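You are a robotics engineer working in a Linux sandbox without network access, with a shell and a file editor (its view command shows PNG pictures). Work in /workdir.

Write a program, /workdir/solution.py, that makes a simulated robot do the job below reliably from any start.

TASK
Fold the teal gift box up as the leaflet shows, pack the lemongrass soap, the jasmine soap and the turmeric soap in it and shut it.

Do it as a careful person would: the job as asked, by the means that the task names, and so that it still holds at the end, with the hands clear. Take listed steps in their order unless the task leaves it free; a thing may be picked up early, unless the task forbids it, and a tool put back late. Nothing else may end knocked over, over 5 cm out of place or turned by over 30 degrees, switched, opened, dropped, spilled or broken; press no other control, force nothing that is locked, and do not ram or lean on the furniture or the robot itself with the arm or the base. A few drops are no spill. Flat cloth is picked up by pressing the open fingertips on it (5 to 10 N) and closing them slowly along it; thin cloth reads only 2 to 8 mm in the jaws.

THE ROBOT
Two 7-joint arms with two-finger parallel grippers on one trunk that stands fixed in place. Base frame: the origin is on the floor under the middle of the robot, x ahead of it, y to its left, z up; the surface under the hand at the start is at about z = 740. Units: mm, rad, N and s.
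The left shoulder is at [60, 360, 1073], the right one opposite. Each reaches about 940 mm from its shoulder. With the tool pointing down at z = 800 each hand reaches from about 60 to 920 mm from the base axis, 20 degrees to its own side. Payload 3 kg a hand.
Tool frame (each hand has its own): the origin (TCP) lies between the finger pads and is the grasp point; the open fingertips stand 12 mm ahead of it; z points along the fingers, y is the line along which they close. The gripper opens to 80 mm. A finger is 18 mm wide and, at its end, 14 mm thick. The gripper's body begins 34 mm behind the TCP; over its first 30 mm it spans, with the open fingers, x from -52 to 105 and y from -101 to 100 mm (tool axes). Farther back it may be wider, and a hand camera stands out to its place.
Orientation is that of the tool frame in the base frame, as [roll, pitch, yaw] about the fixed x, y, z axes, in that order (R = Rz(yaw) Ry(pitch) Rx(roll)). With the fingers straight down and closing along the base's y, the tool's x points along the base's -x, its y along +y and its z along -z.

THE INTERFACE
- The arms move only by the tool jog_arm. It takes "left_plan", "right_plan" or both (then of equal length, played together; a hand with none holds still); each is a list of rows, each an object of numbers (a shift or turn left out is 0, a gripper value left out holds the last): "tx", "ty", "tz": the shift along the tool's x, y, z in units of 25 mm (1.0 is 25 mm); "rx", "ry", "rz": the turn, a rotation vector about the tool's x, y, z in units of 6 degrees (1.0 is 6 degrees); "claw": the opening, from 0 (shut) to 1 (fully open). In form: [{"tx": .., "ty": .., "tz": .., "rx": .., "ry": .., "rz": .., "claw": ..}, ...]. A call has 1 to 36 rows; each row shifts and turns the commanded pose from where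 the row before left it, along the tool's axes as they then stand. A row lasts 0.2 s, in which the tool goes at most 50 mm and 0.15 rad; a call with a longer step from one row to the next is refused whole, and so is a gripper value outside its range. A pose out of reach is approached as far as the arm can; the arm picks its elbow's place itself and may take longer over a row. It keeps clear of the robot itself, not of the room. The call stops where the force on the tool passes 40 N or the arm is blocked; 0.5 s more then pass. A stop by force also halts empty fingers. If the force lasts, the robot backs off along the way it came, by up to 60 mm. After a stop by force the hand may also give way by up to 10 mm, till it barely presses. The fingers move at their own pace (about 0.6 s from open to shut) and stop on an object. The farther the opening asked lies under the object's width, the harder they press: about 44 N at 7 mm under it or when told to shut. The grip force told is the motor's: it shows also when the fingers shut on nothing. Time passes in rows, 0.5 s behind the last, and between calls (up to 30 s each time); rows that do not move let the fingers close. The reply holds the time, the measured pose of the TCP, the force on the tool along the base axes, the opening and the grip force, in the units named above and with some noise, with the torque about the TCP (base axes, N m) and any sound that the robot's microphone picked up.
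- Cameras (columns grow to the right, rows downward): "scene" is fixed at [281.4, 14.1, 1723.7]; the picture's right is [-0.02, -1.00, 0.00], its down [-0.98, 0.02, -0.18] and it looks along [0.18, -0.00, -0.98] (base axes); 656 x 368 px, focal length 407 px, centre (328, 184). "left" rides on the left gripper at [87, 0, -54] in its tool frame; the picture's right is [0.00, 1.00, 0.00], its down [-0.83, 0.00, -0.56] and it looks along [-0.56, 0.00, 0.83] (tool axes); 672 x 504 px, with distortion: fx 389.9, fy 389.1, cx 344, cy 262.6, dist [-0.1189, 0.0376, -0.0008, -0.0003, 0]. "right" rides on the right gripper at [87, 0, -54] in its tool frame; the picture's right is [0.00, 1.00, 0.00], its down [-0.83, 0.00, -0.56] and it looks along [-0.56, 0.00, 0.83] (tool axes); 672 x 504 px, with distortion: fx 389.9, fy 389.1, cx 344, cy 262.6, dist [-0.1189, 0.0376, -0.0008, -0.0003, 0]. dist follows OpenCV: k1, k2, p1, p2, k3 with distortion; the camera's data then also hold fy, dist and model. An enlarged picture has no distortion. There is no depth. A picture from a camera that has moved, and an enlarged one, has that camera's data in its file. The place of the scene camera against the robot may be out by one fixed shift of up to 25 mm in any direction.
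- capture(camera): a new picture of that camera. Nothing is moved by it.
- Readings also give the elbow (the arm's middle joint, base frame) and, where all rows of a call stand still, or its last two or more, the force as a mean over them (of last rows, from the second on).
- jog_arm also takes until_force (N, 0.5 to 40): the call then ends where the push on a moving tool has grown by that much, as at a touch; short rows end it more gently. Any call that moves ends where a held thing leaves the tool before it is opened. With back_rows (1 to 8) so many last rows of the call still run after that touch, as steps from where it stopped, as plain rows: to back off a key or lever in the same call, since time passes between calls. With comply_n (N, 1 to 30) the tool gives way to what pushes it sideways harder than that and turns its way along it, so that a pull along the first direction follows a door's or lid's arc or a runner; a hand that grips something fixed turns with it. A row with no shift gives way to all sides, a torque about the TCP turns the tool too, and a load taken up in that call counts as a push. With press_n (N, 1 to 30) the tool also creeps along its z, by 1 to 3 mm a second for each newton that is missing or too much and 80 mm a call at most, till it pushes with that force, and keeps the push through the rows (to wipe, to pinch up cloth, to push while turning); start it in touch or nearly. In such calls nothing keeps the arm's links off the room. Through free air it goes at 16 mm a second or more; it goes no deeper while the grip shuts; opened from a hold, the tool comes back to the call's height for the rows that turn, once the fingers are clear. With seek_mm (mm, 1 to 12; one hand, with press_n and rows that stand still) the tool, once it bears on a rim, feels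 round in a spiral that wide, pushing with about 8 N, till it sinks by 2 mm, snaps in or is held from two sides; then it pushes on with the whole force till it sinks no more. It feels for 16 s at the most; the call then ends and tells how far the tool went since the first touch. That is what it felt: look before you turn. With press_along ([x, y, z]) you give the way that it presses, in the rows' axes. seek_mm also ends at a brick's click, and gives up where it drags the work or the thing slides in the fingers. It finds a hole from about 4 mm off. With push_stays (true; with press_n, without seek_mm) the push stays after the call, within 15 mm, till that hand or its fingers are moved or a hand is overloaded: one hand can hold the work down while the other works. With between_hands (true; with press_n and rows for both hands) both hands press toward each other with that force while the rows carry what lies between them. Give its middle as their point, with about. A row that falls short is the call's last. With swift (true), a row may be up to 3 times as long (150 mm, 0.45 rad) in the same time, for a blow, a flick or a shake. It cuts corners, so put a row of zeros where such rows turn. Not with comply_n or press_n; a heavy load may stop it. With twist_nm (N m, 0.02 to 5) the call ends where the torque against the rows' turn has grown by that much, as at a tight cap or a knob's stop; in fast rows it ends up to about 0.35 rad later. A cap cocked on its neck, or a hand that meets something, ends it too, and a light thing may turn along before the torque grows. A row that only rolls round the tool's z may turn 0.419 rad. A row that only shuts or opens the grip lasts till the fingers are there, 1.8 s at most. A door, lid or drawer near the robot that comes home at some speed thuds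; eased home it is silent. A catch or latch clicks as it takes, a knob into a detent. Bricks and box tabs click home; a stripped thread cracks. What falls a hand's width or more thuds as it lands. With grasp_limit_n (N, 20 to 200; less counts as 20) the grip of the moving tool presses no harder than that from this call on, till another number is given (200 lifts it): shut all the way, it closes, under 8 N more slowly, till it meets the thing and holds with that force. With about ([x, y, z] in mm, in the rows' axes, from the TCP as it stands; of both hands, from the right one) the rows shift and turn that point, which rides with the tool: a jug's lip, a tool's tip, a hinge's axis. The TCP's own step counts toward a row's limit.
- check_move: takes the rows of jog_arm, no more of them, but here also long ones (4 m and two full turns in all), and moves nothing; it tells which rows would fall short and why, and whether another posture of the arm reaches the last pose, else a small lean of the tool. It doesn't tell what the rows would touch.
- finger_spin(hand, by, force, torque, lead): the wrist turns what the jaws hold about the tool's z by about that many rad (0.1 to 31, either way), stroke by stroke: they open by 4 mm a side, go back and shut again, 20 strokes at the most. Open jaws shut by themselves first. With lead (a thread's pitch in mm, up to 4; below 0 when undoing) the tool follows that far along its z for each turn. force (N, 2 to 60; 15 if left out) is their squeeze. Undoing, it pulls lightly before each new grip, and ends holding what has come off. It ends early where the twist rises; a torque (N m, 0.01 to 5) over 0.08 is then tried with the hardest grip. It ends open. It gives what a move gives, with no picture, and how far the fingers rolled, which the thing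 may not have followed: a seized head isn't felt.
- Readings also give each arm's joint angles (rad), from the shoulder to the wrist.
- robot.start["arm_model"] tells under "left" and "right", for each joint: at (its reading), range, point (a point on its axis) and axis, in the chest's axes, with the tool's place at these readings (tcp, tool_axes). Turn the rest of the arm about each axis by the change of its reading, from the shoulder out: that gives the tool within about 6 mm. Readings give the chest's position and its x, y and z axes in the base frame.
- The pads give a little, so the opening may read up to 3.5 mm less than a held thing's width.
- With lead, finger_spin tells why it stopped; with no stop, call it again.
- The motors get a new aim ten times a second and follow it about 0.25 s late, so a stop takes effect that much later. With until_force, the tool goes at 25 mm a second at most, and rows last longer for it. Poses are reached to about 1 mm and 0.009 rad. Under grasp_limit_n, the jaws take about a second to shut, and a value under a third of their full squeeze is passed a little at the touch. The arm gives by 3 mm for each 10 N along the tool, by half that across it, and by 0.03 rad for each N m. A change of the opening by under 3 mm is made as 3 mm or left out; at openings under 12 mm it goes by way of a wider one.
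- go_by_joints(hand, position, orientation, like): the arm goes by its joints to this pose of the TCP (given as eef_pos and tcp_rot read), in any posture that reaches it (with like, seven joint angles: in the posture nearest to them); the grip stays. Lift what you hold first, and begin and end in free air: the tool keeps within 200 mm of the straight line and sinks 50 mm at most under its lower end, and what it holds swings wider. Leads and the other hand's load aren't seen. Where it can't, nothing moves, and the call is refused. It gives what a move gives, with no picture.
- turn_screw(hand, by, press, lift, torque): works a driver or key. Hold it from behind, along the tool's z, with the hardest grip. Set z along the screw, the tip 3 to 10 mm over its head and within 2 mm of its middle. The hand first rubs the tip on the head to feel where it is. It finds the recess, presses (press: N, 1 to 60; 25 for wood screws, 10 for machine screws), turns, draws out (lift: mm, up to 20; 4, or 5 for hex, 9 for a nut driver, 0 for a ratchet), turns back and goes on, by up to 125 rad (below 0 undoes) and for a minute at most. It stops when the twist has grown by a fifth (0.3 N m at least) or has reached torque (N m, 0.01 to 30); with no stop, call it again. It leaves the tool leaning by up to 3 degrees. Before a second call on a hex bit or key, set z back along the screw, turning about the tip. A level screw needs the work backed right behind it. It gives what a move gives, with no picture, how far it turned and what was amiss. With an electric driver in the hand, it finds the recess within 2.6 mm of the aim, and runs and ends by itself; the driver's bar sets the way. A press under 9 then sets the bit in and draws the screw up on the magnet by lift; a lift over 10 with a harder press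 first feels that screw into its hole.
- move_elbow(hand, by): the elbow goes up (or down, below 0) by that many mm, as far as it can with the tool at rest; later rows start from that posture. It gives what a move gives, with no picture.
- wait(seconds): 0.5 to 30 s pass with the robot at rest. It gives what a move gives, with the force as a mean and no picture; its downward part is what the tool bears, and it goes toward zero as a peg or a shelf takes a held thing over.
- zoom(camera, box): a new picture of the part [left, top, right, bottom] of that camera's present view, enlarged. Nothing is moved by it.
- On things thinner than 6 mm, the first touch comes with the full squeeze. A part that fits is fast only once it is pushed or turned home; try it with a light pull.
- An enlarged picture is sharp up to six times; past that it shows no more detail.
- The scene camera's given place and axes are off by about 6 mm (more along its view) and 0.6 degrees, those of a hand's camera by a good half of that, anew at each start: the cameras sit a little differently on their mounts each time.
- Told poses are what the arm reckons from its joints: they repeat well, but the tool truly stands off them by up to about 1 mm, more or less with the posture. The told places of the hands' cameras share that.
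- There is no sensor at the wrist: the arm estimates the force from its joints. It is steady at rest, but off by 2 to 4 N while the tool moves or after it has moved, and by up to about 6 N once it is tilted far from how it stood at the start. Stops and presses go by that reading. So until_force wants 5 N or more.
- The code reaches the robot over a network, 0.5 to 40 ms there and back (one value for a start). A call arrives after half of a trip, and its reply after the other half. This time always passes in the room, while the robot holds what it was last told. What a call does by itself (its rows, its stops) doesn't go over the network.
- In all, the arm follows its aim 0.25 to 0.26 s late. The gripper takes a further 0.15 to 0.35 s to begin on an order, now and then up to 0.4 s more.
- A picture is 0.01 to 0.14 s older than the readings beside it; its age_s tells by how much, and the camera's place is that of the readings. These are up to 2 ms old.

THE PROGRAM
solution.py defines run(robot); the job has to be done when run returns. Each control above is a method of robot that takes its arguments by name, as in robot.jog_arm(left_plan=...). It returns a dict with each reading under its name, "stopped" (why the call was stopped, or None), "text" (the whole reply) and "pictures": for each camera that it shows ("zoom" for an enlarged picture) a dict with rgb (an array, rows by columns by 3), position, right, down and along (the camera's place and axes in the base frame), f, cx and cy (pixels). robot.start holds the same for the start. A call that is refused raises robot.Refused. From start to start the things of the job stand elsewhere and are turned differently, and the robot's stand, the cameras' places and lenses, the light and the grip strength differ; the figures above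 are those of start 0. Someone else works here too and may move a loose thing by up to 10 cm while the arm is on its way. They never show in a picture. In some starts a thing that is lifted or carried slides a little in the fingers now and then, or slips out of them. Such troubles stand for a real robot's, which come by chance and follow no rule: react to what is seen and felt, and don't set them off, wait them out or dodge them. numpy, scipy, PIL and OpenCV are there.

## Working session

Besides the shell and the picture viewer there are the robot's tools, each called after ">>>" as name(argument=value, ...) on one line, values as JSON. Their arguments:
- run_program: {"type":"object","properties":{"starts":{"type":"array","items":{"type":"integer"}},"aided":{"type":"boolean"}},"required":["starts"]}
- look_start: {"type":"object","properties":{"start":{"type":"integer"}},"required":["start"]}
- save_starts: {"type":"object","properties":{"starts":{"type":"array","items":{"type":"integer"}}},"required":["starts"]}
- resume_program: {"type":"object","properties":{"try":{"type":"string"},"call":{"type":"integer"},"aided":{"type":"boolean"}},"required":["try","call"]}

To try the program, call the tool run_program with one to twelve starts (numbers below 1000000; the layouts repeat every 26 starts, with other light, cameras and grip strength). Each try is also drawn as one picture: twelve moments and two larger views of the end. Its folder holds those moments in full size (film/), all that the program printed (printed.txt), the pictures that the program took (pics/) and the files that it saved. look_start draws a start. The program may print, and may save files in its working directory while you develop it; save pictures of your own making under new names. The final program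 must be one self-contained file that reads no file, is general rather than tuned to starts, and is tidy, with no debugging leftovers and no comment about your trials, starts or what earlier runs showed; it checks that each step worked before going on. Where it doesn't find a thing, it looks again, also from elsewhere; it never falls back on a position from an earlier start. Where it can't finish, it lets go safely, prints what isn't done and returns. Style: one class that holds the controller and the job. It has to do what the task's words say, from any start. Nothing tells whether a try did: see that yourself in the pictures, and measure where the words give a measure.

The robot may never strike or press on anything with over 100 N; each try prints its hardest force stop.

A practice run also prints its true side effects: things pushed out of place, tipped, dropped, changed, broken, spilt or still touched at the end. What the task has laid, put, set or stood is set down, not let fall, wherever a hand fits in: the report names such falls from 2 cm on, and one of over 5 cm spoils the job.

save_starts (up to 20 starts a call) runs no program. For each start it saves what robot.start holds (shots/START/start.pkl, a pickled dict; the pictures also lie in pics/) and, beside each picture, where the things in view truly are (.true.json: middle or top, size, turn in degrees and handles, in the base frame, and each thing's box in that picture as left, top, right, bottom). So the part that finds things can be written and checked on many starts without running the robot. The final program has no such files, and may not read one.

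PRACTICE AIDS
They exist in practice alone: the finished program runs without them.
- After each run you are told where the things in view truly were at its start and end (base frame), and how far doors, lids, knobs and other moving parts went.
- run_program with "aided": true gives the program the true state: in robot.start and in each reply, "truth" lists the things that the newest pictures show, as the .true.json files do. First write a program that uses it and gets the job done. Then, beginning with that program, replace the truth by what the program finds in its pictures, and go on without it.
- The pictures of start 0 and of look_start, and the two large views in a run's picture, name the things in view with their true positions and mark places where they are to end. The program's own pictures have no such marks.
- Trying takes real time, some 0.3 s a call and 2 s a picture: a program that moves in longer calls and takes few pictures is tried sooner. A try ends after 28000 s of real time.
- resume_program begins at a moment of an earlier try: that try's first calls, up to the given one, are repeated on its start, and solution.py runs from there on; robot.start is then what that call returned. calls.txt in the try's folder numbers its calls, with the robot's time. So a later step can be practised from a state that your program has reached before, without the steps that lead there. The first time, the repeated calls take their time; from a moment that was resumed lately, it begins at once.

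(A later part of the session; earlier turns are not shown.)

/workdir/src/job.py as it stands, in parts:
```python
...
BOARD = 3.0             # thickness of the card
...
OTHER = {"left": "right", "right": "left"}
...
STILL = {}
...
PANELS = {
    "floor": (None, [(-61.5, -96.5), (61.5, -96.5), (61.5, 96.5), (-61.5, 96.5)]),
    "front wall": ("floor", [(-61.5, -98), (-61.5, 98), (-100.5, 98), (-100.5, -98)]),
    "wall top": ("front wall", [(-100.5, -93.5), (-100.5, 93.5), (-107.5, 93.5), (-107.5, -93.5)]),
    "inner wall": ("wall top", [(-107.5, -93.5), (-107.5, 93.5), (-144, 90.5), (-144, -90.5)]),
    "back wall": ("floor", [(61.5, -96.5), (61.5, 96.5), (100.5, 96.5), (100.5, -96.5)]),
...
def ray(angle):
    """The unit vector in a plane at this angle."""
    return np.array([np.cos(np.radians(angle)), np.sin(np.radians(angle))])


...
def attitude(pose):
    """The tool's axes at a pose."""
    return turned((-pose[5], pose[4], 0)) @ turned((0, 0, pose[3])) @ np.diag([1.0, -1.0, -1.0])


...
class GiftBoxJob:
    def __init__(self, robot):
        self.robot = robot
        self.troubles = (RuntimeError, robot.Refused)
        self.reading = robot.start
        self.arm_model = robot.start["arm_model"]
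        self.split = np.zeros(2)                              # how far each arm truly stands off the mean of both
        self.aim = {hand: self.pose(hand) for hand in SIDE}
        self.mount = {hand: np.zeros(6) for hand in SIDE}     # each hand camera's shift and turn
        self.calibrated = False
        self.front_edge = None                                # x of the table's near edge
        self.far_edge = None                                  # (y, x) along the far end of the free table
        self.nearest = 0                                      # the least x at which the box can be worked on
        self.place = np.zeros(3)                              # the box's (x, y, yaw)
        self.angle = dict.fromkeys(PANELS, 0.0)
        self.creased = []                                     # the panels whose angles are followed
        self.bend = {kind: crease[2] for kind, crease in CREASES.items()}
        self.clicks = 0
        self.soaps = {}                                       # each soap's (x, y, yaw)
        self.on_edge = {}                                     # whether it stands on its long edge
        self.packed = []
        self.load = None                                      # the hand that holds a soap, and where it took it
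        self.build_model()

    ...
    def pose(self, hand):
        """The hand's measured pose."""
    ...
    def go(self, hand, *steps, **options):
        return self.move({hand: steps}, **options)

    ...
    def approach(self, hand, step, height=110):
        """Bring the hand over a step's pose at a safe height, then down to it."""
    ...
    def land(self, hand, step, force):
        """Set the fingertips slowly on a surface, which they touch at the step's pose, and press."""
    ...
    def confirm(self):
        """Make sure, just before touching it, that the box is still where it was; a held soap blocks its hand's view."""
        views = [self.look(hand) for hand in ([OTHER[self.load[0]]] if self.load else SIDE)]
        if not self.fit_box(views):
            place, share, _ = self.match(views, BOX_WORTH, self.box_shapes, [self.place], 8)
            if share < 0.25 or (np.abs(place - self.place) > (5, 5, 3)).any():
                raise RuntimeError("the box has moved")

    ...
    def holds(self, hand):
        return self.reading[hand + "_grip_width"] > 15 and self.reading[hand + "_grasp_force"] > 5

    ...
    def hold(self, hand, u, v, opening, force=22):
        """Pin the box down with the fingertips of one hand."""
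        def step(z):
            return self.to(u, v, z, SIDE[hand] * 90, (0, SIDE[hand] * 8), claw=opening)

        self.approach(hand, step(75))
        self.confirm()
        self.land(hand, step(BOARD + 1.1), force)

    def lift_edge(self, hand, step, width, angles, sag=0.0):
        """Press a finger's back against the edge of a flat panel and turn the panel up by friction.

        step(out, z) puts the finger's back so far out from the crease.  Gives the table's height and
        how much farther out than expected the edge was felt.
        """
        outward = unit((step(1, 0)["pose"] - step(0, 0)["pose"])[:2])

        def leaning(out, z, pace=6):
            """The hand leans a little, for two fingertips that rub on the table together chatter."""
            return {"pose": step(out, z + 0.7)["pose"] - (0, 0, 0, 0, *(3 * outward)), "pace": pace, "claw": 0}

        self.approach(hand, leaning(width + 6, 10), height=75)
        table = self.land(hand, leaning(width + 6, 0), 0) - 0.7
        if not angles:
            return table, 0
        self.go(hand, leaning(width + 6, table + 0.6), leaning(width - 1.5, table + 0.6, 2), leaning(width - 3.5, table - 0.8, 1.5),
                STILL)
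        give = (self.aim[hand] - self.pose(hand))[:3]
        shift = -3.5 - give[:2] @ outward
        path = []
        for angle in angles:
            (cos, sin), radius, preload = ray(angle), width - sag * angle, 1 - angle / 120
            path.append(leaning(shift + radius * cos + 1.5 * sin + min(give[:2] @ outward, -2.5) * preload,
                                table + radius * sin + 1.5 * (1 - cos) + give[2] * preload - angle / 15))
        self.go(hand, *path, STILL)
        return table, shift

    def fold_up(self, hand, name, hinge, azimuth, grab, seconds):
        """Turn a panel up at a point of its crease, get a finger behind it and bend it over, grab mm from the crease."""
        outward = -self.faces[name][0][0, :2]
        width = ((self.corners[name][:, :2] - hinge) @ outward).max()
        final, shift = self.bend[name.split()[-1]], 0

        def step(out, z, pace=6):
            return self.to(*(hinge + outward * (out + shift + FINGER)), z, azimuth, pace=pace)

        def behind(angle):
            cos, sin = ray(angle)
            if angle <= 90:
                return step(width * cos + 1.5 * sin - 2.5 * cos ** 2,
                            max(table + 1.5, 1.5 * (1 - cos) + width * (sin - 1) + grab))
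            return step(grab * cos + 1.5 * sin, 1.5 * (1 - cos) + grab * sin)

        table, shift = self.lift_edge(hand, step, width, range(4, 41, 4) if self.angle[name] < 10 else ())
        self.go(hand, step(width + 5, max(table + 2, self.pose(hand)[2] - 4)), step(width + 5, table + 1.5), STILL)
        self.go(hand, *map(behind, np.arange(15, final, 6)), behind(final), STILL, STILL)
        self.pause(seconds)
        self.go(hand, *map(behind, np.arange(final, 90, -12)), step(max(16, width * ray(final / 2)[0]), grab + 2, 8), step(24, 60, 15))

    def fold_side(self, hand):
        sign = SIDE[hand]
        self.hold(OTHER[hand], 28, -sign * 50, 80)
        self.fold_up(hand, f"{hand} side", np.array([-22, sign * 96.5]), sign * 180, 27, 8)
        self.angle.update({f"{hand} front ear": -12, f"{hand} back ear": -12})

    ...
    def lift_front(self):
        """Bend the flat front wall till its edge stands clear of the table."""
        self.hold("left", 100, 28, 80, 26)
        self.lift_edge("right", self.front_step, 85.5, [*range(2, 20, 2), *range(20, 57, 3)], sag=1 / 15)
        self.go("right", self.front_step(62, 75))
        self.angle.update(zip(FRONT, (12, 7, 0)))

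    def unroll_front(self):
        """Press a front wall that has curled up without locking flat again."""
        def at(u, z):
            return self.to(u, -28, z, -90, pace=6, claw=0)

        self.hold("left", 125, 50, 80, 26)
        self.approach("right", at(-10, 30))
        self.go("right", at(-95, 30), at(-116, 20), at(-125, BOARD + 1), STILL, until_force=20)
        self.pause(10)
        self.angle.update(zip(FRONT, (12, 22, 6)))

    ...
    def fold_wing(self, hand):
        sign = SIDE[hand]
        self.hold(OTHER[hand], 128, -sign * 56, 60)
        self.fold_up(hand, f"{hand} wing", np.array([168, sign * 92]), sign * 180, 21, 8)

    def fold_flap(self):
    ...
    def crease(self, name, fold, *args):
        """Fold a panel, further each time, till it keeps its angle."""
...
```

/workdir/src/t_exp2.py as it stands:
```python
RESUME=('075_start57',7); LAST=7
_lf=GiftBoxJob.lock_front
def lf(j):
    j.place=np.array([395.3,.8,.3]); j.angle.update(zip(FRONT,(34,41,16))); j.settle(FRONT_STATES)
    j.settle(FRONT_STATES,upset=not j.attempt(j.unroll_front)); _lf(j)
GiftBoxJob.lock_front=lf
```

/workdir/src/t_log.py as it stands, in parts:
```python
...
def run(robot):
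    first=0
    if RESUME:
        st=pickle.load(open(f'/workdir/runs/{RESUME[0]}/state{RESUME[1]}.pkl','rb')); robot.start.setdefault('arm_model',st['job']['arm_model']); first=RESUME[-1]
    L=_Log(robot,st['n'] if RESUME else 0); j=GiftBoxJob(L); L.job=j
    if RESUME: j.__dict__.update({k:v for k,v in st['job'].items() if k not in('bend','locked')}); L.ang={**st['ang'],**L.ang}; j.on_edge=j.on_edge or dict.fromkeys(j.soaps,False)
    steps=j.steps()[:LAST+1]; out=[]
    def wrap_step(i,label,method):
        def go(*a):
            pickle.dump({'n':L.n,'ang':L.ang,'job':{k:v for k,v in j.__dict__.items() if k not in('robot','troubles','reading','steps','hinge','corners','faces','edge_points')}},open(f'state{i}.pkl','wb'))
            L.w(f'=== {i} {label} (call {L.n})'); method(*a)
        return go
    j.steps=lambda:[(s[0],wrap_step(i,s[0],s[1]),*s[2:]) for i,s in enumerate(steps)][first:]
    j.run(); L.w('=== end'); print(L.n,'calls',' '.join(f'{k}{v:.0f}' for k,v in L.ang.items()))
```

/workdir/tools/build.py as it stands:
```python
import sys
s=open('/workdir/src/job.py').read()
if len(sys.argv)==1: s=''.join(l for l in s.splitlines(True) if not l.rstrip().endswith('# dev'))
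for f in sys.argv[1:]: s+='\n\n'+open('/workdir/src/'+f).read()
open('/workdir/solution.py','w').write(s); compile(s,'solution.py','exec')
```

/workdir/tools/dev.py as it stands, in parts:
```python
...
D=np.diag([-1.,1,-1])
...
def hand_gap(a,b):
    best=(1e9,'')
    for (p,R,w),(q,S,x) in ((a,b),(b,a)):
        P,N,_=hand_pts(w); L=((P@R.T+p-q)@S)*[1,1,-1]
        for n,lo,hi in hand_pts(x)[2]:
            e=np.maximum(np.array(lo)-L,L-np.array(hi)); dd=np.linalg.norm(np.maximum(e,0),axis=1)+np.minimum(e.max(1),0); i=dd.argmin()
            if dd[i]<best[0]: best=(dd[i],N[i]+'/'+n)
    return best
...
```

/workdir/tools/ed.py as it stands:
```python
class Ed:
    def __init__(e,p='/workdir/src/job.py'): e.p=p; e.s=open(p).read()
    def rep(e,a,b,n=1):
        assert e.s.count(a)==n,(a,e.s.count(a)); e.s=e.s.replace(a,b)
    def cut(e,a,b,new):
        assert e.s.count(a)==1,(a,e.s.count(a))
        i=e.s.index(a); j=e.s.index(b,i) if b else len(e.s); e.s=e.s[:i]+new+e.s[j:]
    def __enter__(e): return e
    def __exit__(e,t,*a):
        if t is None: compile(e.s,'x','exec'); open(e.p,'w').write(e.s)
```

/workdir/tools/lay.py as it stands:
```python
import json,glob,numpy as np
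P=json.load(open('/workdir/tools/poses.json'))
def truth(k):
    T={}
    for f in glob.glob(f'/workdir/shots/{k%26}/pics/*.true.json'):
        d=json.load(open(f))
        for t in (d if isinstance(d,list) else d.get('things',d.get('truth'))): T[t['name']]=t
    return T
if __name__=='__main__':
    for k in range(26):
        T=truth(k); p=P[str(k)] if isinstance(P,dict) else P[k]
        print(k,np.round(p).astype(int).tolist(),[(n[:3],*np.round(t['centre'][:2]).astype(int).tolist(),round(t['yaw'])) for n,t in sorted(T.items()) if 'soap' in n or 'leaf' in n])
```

```bash
cd /workdir; for r in runs/075_start60 runs/078_*; do echo "${r#runs/}: $(awk '/=== 1 /,/=== 3 /;/=== 7 /,/=== 8 /;/=== 10 /,/=== 11 /' $r/log.txt | grep -A1 'lift_edge:99[57]' | grep -v '^--' | sed -e 's/.*err\[[^]]*\]//' | tr '\n' '|')"; done | cut -c1-230; for s in 105 108 113; do awk '/=== 8/,/=== 10/' runs/078_start$s/log.txt | grep "fold_up:101[678]\|read" | grep -v "approach\|land\|988" | sed -e 's/.*err\[[^]]*\]//' | cut -c1-40 | tr '\n' '|'; echo; done
```

```text
075_start60:  LS33| LS11| RS33| RS11| IW14 WT27 FW31| IW-1 WT8 FW10| FL26| FL7|
078_start104:  LS32| LS10| RS32| RS11| FW31 WT28 IW14| FW9 WT8 IW-1| | |
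078_start105:  LS33| LS11| RS32| RS11| FW35 WT19 IW14| FW11 WT4 IW-1| | |
078_start106:  LS33| LS11| RS34| RS12| FW7 WT7| | FL30| FL10|
078_start107:  LS34| LS12| RS34| RS12| FW7 WT7| | FL3| |
078_start108:  LS31| LS10| RS33| RS11| FW6 WT9| | FL26| FL7|
078_start110:  LS34| LS12| RS32| RS11| IW14 WT28 FW31| IW-1 WT8 FW9| FL26| FL7|
078_start111:  LS33| LS12| RS35| RS12| WT8 FW8| | FL27| FL9|
078_start113:  LS32| LS11| RS32| RS11| FW30 WT30 IW14| FW8 WT9 IW-1| FL3| |
 t2 LW15 RW2| LW0| LW157|   read LW 93/94.0| t2 RW15| RW-0| |   read RW 0/0.1| t1 RW17| RW1| RW155|   read RW 93/93.0|
 t2 LW15 RW2| LW0| LW2|   read LW 0/1.5| t2 LW15| LW0| LW153|   read LW 90/91.5| t2 RW15| RW-0| RW154|   read RW 90/92.2|
 t2 LW14 RW2| LW0| |   read LW 0/0.0| t2 LW12| LW-0| LW153|   read LW 90/91.8| t2 RW13| RW-0| RW14 !! ['stopped in row 13 (right hand|   read RW 12/14.4|   read RW 12/14.4| | RW159|   read RW 93/94.9|
```

```bash
cd /workdir; for s in 104 105 107 113 110; do awk '/=== 10/,/=== 11/' runs/078_start$s/log.txt | grep "fold_up:101[6789]\|read" | grep -v "approach" | sed -e 's/<fold[^ ]*//' -e 's/ s[0-9]*y[0-9]*//g' -e 's/ w0[^ ]*//' | cut -c1-110 | grep -v "1019"; done; for s in 106 107 108 111 104; do awk '/=== 7/,/=== 8/' runs/078_start$s/log.txt | grep "land\|lift_edge:9[89][78]" | grep -v approach | head -4 | sed -e 's/<[^ ]*//' -e 's/ s[0-9]*y[0-9]*//g' | cut -c1-110; done
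```

```text
314 702s lift_edge:988 R[255.7 -26.7 0.8]a-90 F[7 1 1] err[1.4 -0.6 0.1] 
315 704s lift_edge:997 R[248.0 -25.8 15.9]a-90 F[0 -0 -1] err[2.4 -1.4 0.6] 
316 706s fold_up:1017 R[260.8 -26.1 1.1]a-90 F[0 1 1] err[2.4 -1.4 0.6] 
317 711s fold_up:1018 R[223.6 -27.3 30.8]a-90 F[7 -4 19] err[3.6 -2.3 1.3] FL85
   read FL 51/46.5
389 876s lift_edge:988 R[256.7 -27.0 0.6]a-89 F[4 1 2] err[0.8 -0.4 0.1] 
390 880s lift_edge:997 R[248.3 -26.5 14.9]a-89 F[-2 -1 1] err[1.8 -1.0 0.7] 
391 881s fold_up:1017 R[262.3 -26.8 -0.1]a-89 F[-0 -2 1] err[1.8 -1.0 0.7] 
392 886s fold_up:1018 R[225.8 -28.1 30.3]a-90 F[8 -6 16] err[3.3 -1.9 1.4] FL85
   read FL 51/46.3
336 754s lift_edge:988 R[256.3 -26.4 1.6]a-90 F[2 2 2] err[1.5 -0.2 0.2] 
337 757s lift_edge:997 R[248.9 -26.3 16.7]a-90 F[0 1 -0] err[2.5 -1.0 0.8] FL3
338 759s fold_up:1017 R[262.2 -26.3 1.8]a-90 F[-0 0 1] err[2.5 -1.0 0.8] 
339 764s fold_up:1018 R[223.0 -26.1 24.2]a-90 F[3 0 6] err[3.6 -1.6 1.3] FL93
   read FL 54/50.9
399 892s lift_edge:988 R[255.7 -27.4 1.3]a-90 F[7 -0 1] err[0.8 0.6 -0.1] 
400 894s lift_edge:997 R[248.5 -27.1 16.8]a-90 F[-1 0 -2] err[2.3 -0.1 0.7] FL3
401 896s fold_up:1017 R[260.7 -27.2 1.2]a-90 F[-1 -1 -2] err[2.3 -0.1 0.7] 
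402 901s fold_up:1018 R[222.2 -27.6 24.5]a-90 F[3 -2 2] err[4.3 -1.6 1.9] FL90
   read FL 54/49.6
324 738s lift_edge:988 R[256.2 -26.5 1.5]a-90 F[6 1 2] err[1.3 -0.6 0.3] 
325 740s lift_edge:997 R[251.7 -27.9 15.7]a-90 F[7 1 -3] err[2.4 -1.1 0.8] FL26
326 742s fold_up:1017 R[261.1 -25.8 1.4]a-90 F[-1 -0 1] err[2.4 -1.1 0.8] FL7
327 747s fold_up:1018 R[222.6 -26.3 24.3]a-90 F[5 1 6] err[2.9 -1.4 0.9] FL95
   read FL 54/52.5
238 518s land:242 L[100.3 27.6 3.6]a89 F[-4 5 20] w80/0 err[-0.3 -0.5 0.0] 
241 525s land:242 R[-166.7 -57.8 0.3]a-91 F[-0 1 3] w0/20 err[-0.4 -0.3 -0.0] 
242 527s lift_edge:988 R[-158.8 -58.1 0.7]a-91 F[-4 1 4] w0/19 err[-0.6 -0.2 -0.0] 
243 532s lift_edge:997 R[-118.9 -58.1 64.6]a-91 F[-2 -1 -0] w0/20 err[-2.3 0.3 -0.4] FW7 WT7
225 489s land:242 L[100.5 27.7 3.6]a90 F[-4 4 19] w80/0 err[0.8 -0.5 -0.1] 
228 496s land:242 R[-167.4 -58.2 0.9]a-90 F[-0 -1 3] w0/14 err[0.8 -0.4 0.0] 
229 498s lift_edge:988 R[-159.6 -58.2 1.6]a-90 F[-7 1 3] w0/14 err[-0.0 0.3 -0.1] 
230 503s lift_edge:997 R[-119.6 -58.1 65.5]a-90 F[-2 3 2] w0/14 err[-1.1 0.3 -0.2] FW7 WT7
168 377s land:242 L[100.4 27.7 3.5]a93 F[-3 5 16] w80/0 err[0.1 0.1 0.1] 
171 384s land:242 R[-167.2 -57.9 0.6]a-87 F[2 -1 3] w0/23 err[-0.1 0.4 -0.0] 
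172 386s lift_edge:988 R[-159.7 -58.2 0.8]a-87 F[-8 -2 3] w0/23 err[-1.0 0.4 -0.0] 
173 391s lift_edge:997 R[-120.0 -57.8 64.7]a-87 F[-1 0 -1] w0/23 err[-2.3 0.5 -0.1] FW6 WT9
294 656s land:242 L[100.1 28.4 3.6]a91 F[-3 4 17] w80/0 err[0.9 -0.4 -0.0] 
297 662s land:242 R[-166.5 -57.6 0.5]a-90 F[-0 -0 2] w0/23 err[0.7 -0.4 0.1] 
298 664s lift_edge:988 R[-160.0 -58.2 0.7]a-89 F[-8 -3 4] w0/24 err[0.5 -0.4 0.1] 
299 670s lift_edge:997 R[-120.3 -57.9 64.8]a-90 F[0 2 0] w0/23 err[-1.3 -0.3 -0.1] WT8 FW8
203 441s land:242 L[99.9 27.2 3.7]a91 F[-2 3 17] w80/0 err[0.4 -0.4 -0.1] 
206 448s land:242 R[-166.7 -58.0 0.6]a-89 F[-1 -1 2] w0/19 err[0.3 -0.3 0.0] 
207 450s lift_edge:988 R[-159.7 -58.6 1.5]a-89 F[-9 -2 3] w0/19 err[-0.7 -0.3 0.0] 
208 455s lift_edge:997 R[-121.8 -58.8 65.6]a-89 F[-7 -2 3] w0/19 err[-1.8 -0.0 -0.2] FW31 WT28 IW14
```

```bash
cd /workdir; grep -n -B14 -A22 "def hand_gap" tools/dev.py | cut -c1-220
```

```text
105-        a,b=sorted((sg*(g+10),sg*(g+25))); B.append(('fin',(-11,a,28),(11,b,46)))
106-    return B
107-def box_pts(lo,hi,st=8):
108-    ax=[np.linspace(l,h,max(2,int(np.ceil((h-l)/st))+1)) for l,h in zip(lo,hi)]
109-    G=np.stack(np.meshgrid(*ax,indexing='ij'),-1).reshape(-1,3)
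110-    k=((G==np.array(lo))|(G==np.array(hi))).sum(1)>=2
111-    return G[k]
112-_c={}
113-def hand_pts(w):
114-    w=round(w)
115-    if w not in _c:
116-        B=hand_boxes(w); P=[box_pts(l,h) for n,l,h in B]
117-        _c[w]=(np.vstack(P)*[1,1,-1],np.concatenate([[n]*len(p) for (n,_,_),p in zip(B,P)]),B)
118-    return _c[w]
119:def hand_gap(a,b):
120-    best=(1e9,'')
121-    for (p,R,w),(q,S,x) in ((a,b),(b,a)):
122-        P,N,_=hand_pts(w); L=((P@R.T+p-q)@S)*[1,1,-1]
123-        for n,lo,hi in hand_pts(x)[2]:
124-            e=np.maximum(np.array(lo)-L,L-np.array(hi)); dd=np.linalg.norm(np.maximum(e,0),axis=1)+np.minimum(e.max(1),0); i=dd.argmin()
125-            if dd[i]<best[0]: best=(dd[i],N[i]+'/'+n)
126-    return best
127-def floor_gap(a):
128-    p,R,w=a; P,N,_=hand_pts(w); z=(P@R.T+p)[:,2]; z=np.where(N=='tip',1e9,z); return z.min(),N[z.argmin()]
129-_go=Dev.go
130-def go(s,left=None,right=None,step=35,**kw):
131-    P={h:s.plan(h,w,step) if w else [(*s.cmd[h],None)] for h,w in (('left',left),('right',right))}
132-    w={h:s.r[h+'_grip_width'] for h in P}; worst=(1e9,''); fl=(1e9,'')
133-    for i in range(max(map(len,P.values()))):
134-        S=[]
135-        for h in P:
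136-            p,R,c=P[h][min(i,len(P[h])-1)]
137-            if c is not None: w[h]=c
138-            S.append((p+TIP*R[:,2]-[0,0,740],R,w[h])); fl=min(fl,floor_gap(S[-1]))
139-        if np.linalg.norm(S[0][0]-S[1][0])<330: worst=min(worst,hand_gap(*S))
140-    if worst[0]<8 or fl[0]<3: print('   CLEARANCE hands %.0f %s floor %.0f %s'%(*worst,*fl))
141-    if worst[0]<0 or fl[0]<-4: raise SystemExit('collision')
```

```bash
cd /workdir; sed -n 98,104p tools/dev.py | cut -c1-420; cat > /tmp/g.py <<'E'
from off import *
import dev as D
def H(u,v,z,az,lean,w): p=np.array([u,v,z,az,*lean],float); return p[:3],J.attitude(p),w
print('wing: right folds; left holds')
for hu,hv,ln in ((128,56,8),(120,48,8),(120,40,8),(120,36,12),(128,22,8),(120,14,8),(120,4,8),(120,-4,8)):
    print(hu,hv,ln,[(round(g[0]),g[1]) for g in (D.hand_gap(H(hu,hv,3,90,(0,ln),60),H(168,v,z,-180,(0,l),0)) for v,z,l in ((-129,17,-3),(-134,1,-3),(-84,8,0)))])
print('side')
for hu,hv,ln in ((28,50,8),(28,30,8),(28,10,8)):
    print(hu,hv,ln,[(round(g[0]),g[1]) for g in (D.hand_gap(H(hu,hv,3,90,(0,ln),80),H(-22,v,z,-180,(0,l),0)) for v,z,l in ((-139,25,-3),(-147,1,-3),(-84,8,0)))])
print('flap')
for hu,hv,ln in ((125,50,8),(145,50,8),(160,50,8),(160,40,8)):
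    print(hu,hv,ln,[(round(g[0]),g[1]) for g in (D.hand_gap(H(hu,hv,3,90,(0,ln),80),H(u,-26,z,-90,(l,0),0)) for u,z,l in ((250,17,3),(256,1,3),(210,18,0)))])
E
./py /tmp/g.py
```

```text
def hand_boxes(w):
    g=w/2
    B=[('body',(-19,-101,46),(19,101,112)),('flange',(-32,-32,98),(32,32,115)),('bump',(-53,-17,55),(-30,17,92)),
       ('cam',(74,-15,62),(106,15,94)),('stalk',(30,-5,80),(78,5,108)),('l7',(-40,-40,112),(40,40,260)),('l7b',(-25,-90,122),(25,0,170))]
    for sg in (1,-1):
        a,b=sorted((sg*g,sg*(g+13.5))); B.append(('tip',(-8.8,a,0),(8.8,b,18)))
        a,b=sorted((sg*(g+6),sg*(g+19))); B.append(('fin',(-10,a,19),(10,b,28)))
wing: right folds; left holds
128 56 8 [(42, 'bump/body'), (47, 'bump/body'), (4, 'bump/body')]
120 48 8 [(36, 'bump/body'), (41, 'bump/body'), (7, 'l7/body')]
120 40 8 [(29, 'bump/body'), (34, 'bump/body'), (-1, 'body/l7')]
120 36 12 [(29, 'bump/body'), (34, 'bump/body'), (3, 'body/l7')]
128 22 8 [(9, 'body/bump'), (14, 'bump/body'), (-11, 'flange/body')]
120 14 8 [(12, 'body/bump'), (13, 'bump/body'), (-13, 'body/body')]
120 4 8 [(12, 'bump/body'), (12, 'bump/body'), (-18, 'body/body')]
120 -4 8 [(5, 'l7/body'), (11, 'l7/body'), (-11, 'body/body')]
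side
28 50 8 [(49, 'body/bump'), (56, 'bump/body'), (9, 'l7/body')]
28 30 8 [(30, 'body/bump'), (37, 'bump/body'), (-2, 'body/l7')]
28 10 8 [(16, 'body/bump'), (20, 'bump/body'), (-17, 'body/body')]
flap
125 50 8 [(16, 'body/bump'), (19, 'bump/body'), (12, 'bump/body')]
145 50 8 [(12, 'body/bump'), (11, 'bump/body'), (12, 'bump/body')]
160 50 8 [(12, 'bump/body'), (11, 'bump/body'), (5, 'flange/bump')]
160 40 8 [(2, 'body/bump'), (1, 'bump/body'), (1, 'flange/bump')]
```

```bash
cd /workdir; cp src/job.py src/job_078.py; cat > /tmp/e.py <<'E'
from ed import Ed
with Ed() as e:
    e.rep('''        self.clicks = 0
        self.soaps = {} ''','''        self.preload = {**dict.fromkeys(PANELS, 2.5), "flap": 4.5}    # how far a finger is driven against a panel's edge
        self.clicks = 0
        self.soaps = {} ''')
    e.rep('''        self.approach(hand, step(75))
        self.confirm()
        self.land(hand, step(BOARD + 1.1), force)
''','''        if self.aim[hand][2] < 10:      # it only shifts its hold
            self.approach(hand, step(15), height=15)
        else:
            self.approach(hand, step(75))
            self.confirm()
        self.land(hand, step(BOARD + 1.1), force)
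''')
    e.rep('def lift_edge(self, hand, step, width, angles, sag=0.0):','def lift_edge(self, hand, name, step, width, angles, sag=0.0):')
    e.rep('''        shift = -3.5 - give[:2] @ outward
        path = []
        for angle in angles:
            (cos, sin), radius, preload = ray(angle), width - sag * angle, 1 - angle / 120
            path.append(leaning(shift + radius * cos + 1.5 * sin + min(give[:2] @ outward, -2.5) * preload,
                                table + radius * sin + 1.5 * (1 - cos) + give[2] * preload - angle / 15))
        self.go(hand, *path, STILL)
''','''        shift, preload = -3.5 - give[:2] @ outward, max(-give[:2] @ outward, self.preload[name])
        self.preload[name] += 0.8       # should the edge slip off, the finger presses harder next time
        path = []
        for angle in angles:
            (cos, sin), radius, fade = ray(angle), width - sag * angle, 1 - angle / 120
            path.append(leaning(shift + radius * cos + 1.5 * sin - preload * fade,
                                table + radius * sin + 1.5 * (1 - cos) + give[2] * fade - angle / 15))
        self.go(hand, *path, STILL)
''')
    e.rep('''    def fold_up(self, hand, name, hinge, azimuth, grab, seconds):
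        """Turn a panel up at a point of its crease, get a finger behind it and bend it over, grab mm from the crease."""
''','''    def fold_up(self, hand, name, hinge, azimuth, grab, seconds, *holds):
        """Turn a panel up at a point of its crease, get a finger behind it and bend it over, grab mm from the crease.

        The other hand pins the box with the first of the holds for the lifting and with the last for the bending.
        """
''')
    e.rep('''        table, shift = self.lift_edge(hand, step, width, range(4, 41, 4) if self.angle[name] < 10 else ())
        self.go(hand, step(width + 5, max(table + 2, self.pose(hand)[2] - 4)), step(width + 5, table + 1.5), STILL)
''','''        self.hold(OTHER[hand], *holds[0])
        table, shift = self.lift_edge(hand, name, step, width, range(4, 41, 4) if self.angle[name] < 10 else ())
        self.go(hand, step(width + 5, max(table + 2, self.pose(hand)[2] - 4)), step(width + 5, table + 1.5), STILL)
        for hold in holds[1:]:
            self.hold(OTHER[hand], *hold)
''')
    e.rep('''        self.hold(OTHER[hand], 28, -sign * 50, 80)
        self.fold_up(hand, f"{hand} side", np.array([-22, sign * 96.5]), sign * 180, 27, 8)
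''','''        self.fold_up(hand, f"{hand} side", np.array([-22, sign * 96.5]), sign * 180, 27, 8, (28, -sign * 50, 80))
''')
    e.rep('''        self.hold(OTHER[hand], 128, -sign * 56, 60)
        self.fold_up(hand, f"{hand} wing", np.array([168, sign * 92]), sign * 180, 21, 8)
''','''        self.fold_up(hand, f"{hand} wing", np.array([168, sign * 92]), sign * 180, 21, 8,
                     (124, -sign * 22, 60), (128, -sign * 56, 60))
''')
    e.rep('''        self.hold("left", 125, 50, 80, 26)
        self.fold_up("right", "flap", np.array([213.5, -26]), -90, 21, 2)
''','''        self.fold_up("right", "flap", np.array([213.5, -26]), -90, 21, 2, (135, 50, 80, 26))
''')
    e.rep('self.lift_edge("right", self.front_step, 85.5,','self.lift_edge("right", "front wall", self.front_step, 85.5,')
with Ed('/workdir/src/t_log.py') as e:
    e.rep("if k not in('bend','locked')}","if k not in('bend','locked','preload')}")
E
./py /tmp/e.py; echo "
import glob
_r=run
def run(robot):
    global RESUME,LAST
    p=np.array(robot.start['left_eef_pos']); s=os.path.basename(os.getcwd()).split('_')[-1]
    RESUME=(open('/workdir/src/which').read().strip(),8); LAST=10
    _r(robot)" > src/t_exp2.py; ./py tools/build.py t_log.py t_exp2.py; timeout 500 ./py tools/dry.py 5 250 2>&1 | tail -2; grep "=== 8" runs/078_start1{04,05,08,13}/log.txt; echo "RESUME=('078_start113',8); LAST=10" > src/t_exp2.py; ./py tools/build.py t_log.py t_exp2.py
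```

```text
The box is folded, packed and shut.
3248 332 {'fold_up:1029': (4, 'bump/body'), 'fold_up:1031': (4, 'body/bump'), 'fold_ear:1049': (8, 'body/bump'), 'fold_up:1025': (8, 'bump/body'), 'fold_up:1026': (9, 'bump/body'), 'close_lid:1262': (8, 'body/bump'), 'close_lid:1263': (8, 'bump/body')}
runs/078_start104/log.txt:=== 8 fold the left wing (call 269)
runs/078_start105/log.txt:=== 8 fold the left wing (call 326)
runs/078_start108/log.txt:=== 8 fold the left wing (call 234)
runs/078_start113/log.txt:=== 8 fold the left wing (call 305)
```

>>> resume_program(try="078_start113", call=305, aided=true)

```text
start 113: the program ran to its end; ended at 802 s after 58 calls; force stops 0; side effects: none; picture: runs/079_start113/film.png
truly, at the start (base frame, mm): teal gift box middle [592.0, 47.0, 741.0], turned -66.0 degrees; lemongrass soap middle [552.0, 245.0, 752.0], turned 109.0 degrees; teal gift box inside top [593.0, 47.0, 743.0], turned -66.0 degrees; jasmine soap middle [662.0, 285.0, 752.0], turned -22.0 degrees; turmeric soap middle [599.0, -249.0, 752.0], turned 34.0 degrees; teal gift box right front ear middle [563.0, -93.0, 741.0], turned to 0.0 degrees (shut 90.0, open 0.0); teal gift box right side middle [639.0, -60.0, 741.0], turned to 0.0 degrees (shut 90.0, open 0.0); teal gift box left side middle [545.0, 153.0, 741.0], turned to 0.0 degrees (shut 90.0, open 0.0); teal gift box left front ear middle [469.0, 119.0, 741.0], turned to 0.0 degrees (shut 90.0, open 0.0); teal gift box left back ear middle [618.0, 185.0, 741.0], turned to 0.0 degrees (shut 90.0, open 0.0); teal gift box right back ear middle [712.0, -27.0, 741.0], turned to 0.0 degrees (shut 90.0, open 0.0); teal gift box front wall middle [517.0, 14.0, 741.0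], turned to -0.0 degrees (shut 90.0, open 0.0); teal gift box wall top middle [496.0, 5.0, 741.0], turned to -0.0 degrees (shut 90.0, open 0.0); teal gift box inner wall middle [476.0, -5.0, 741.0], turned to 0.0 degrees (shut 90.0, open 0.0); teal gift box left lid wing middle [695.0, 208.0, 741.0], turned to 0.0 degrees (shut 90.0, open 0.0); teal gift box right lid wing middle [781.0, 14.0, 741.0], turned to 0.0 degrees (shut 90.0, open 0.0)
truly, at the end (base frame, mm): teal gift box middle [482.0, 0.0, 742.0], turned -91.0 degrees; lemongrass soap middle [531.0, 279.0, 752.0], turned 109.0 degrees; teal gift box inside top [484.0, 0.0, 743.0], turned -91.0 degrees; jasmine soap middle [671.0, 319.0, 752.0], turned -22.0 degrees; turmeric soap middle [599.0, -249.0, 752.0], turned 34.0 degrees; teal gift box left side middle [483.0, 97.0, 761.0], turned to 88.8 degrees (shut 90.0, open 0.0); teal gift box right side middle [481.0, -97.0, 761.0], turned to 88.8 degrees (shut 90.0, open 0.0); teal gift box right back ear middle [541.0, -75.0, 761.0], turned to 85.1 degrees (shut 90.0, open 0.0); teal gift box left back ear middle [543.0, 74.0, 761.0], turned to 85.3 degrees (shut 90.0, open 0.0); teal gift box wall top middle [423.0, 1.0, 781.0], turned to 87.5 degrees (shut 90.0, open 0.0); teal gift box right lid wing middle [640.0, -93.0, 756.0], turned to 95.1 degrees (shut 90.0, open 0.0); teal gift box left lid wing middle [643.0, 89.0, 756.0], turned to 93.6 degrees (shut 90.0, open 0.0); teal gift box inner wall middle [427.0, 1.0, 762.0], turned to 91.5 degrees (shut 90.0, open 0.0); teal gift box front wall middle [420.0, 1.0, 761.0], turned to 89.2 degrees (shut 90.0, open 0.0); teal gift box back wall middle [563.0, -1.0, 742.0], turned to -0.0 degrees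 (shut 90.0, open 0.0); teal gift box lid middle [639.0, -2.0, 741.0], turned to 0.0 degrees (shut 90.0, open 0.0)
truly, parts that move: teal gift box right front ear turns from 90 (shut) to 0 (open) degrees: 0 at the start, -29.2 to 145.6 on the way, 89.5 at the end; teal gift box right side turns from 90 (shut) to 0 (open) degrees: 0 at the start, 0 to 146.7 on the way, 88.8 at the end; teal gift box left side turns from 90 (shut) to 0 (open) degrees: 0 at the start, 0 to 146.3 on the way, 88.8 at the end; teal gift box left front ear turns from 90 (shut) to 0 (open) degrees: 0 at the start, -27.9 to 145.8 on the way, 89.5 at the end; teal gift box left back ear turns from 90 (shut) to 0 (open) degrees: 0 at the start, -27.9 to 145.6 on the way, 85.3 at the end; teal gift box right back ear turns from 90 (shut) to 0 (open) degrees: 0 at the start, -29.2 to 145.2 on the way, 85.1 at the end; teal gift box front wall turns from 90 (shut) to 0 (open) degrees: -0 at the start, -0 to 90.7 on the way, 89.2 at the end; teal gift box wall top turns from 90 (shut) to 0 (open) degrees: -0 at the start, -0 to 98.2 on the way, 87.5 at the end
The box is folded, packed and shut.
363 calls RFE90 RS89 LS89 LFE90 LBE85 RBE85 FW89 WT88 IW92 LW94 RW95 BW-0 LID0 FL52
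```

```bash
cd /workdir; cat > tools/lifts.sh <<'E'
#!/bin/bash
for r in "$@"; do echo "${r#runs/}: $(grep 'lift_edge:100[0-9]\|fold_up:102[69]\|read [LRF][WLS]\|LET GO' $r/log.txt | grep -v 'approach\|lift_edge:99\|WT.*/' | sed -e 's/.*err\[[^]]*\]//' -e 's/  */ /g' | cut -c1-32| tr '\n' '|')"; done
E
chmod +x tools/lifts.sh; r=$(ls -d runs/* | tail -1); grep "lift_edge\|fold_up\|land\|read" $r/log.txt | grep -v "approach\|fold_up:103[01]\|land.*lift_edge" | sed -e 's/<[^ ]*//' -e 's/ s[0-9]*y[0-9]*//g' -e 's/ w0[^ ]*//' | cut -c1-110
```

```text
310 662s land:243 R[124.0 -21.3 3.9]a-90 F[-5 -4 16] w60/0 err[1.1 0.1 0.1] 
314 672s lift_edge:992 L[168.5 135.3 0.9]a180 F[-0 6 8] err[1.0 0.1 0.1] 
315 675s lift_edge:1002 L[169.0 131.4 15.1]a180 F[4 5 -1] err[0.4 -0.2 0.4] LW27
316 677s fold_up:1026 L[167.6 140.5 0.9]a180 F[0 -2 2] err[0.4 -0.2 0.4] LW8
318 682s land:243 R[128.3 -55.7 3.8]a-90 F[-5 -3 18] w60/0 err[0.4 -0.2 0.4] 
319 688s fold_up:1029 L[168.5 83.7 10.9]a180 F[1 -4 5] err[-0.0 -0.3 0.6] LW156
   read LW 93/93.6
330 717s land:243 L[124.9 22.2 3.2]a89 F[-3 1 16] w60/0 err[1.1 0.7 -0.1] 
334 727s lift_edge:992 R[168.5 -136.1 1.1]a-180 F[-1 -9 4] err[0.7 0.7 -0.1] 
335 730s lift_edge:1002 R[169.3 -131.9 16.1]a-181 F[1 -8 -2] err[0.2 1.1 -0.5] RW29
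336 731s fold_up:1026 R[167.8 -141.0 1.2]a-181 F[-1 -0 -1] err[0.2 1.1 -0.5] RW9
338 736s land:243 L[128.7 56.5 3.0]a89 F[-4 2 17] w60/0 err[0.8 0.8 -0.2] 
339 743s fold_up:1029 R[168.6 -84.6 10.0]a-181 F[1 1 3] err[-0.2 1.3 -0.6] RW160
   read RW 93/95.1
350 772s land:243 L[135.3 50.0 3.2]a90 F[-5 3 19] w80/0 err[0.9 0.7 -0.1] 
354 781s lift_edge:992 R[255.3 -26.7 0.6]a-90 F[8 0 0] err[1.1 0.6 0.2] 
355 783s lift_edge:1002 R[249.8 -28.6 15.3]a-90 F[10 -3 -4] err[3.0 -0.7 1.1] FL28
356 785s fold_up:1026 R[259.8 -25.9 -0.1]a-90 F[-1 0 -1] err[2.1 -0.2 0.9] FL10
357 790s fold_up:1029 R[221.3 -26.1 24.2]a-90 F[5 0 2] err[3.1 -1.0 1.4] FL95
   read FL 51/52.1
```

```bash
cd /workdir; ./py tools/build.py t_log.py t_opt.py; cp src/job.py src/job_080.py
```

```text
(no output)
```

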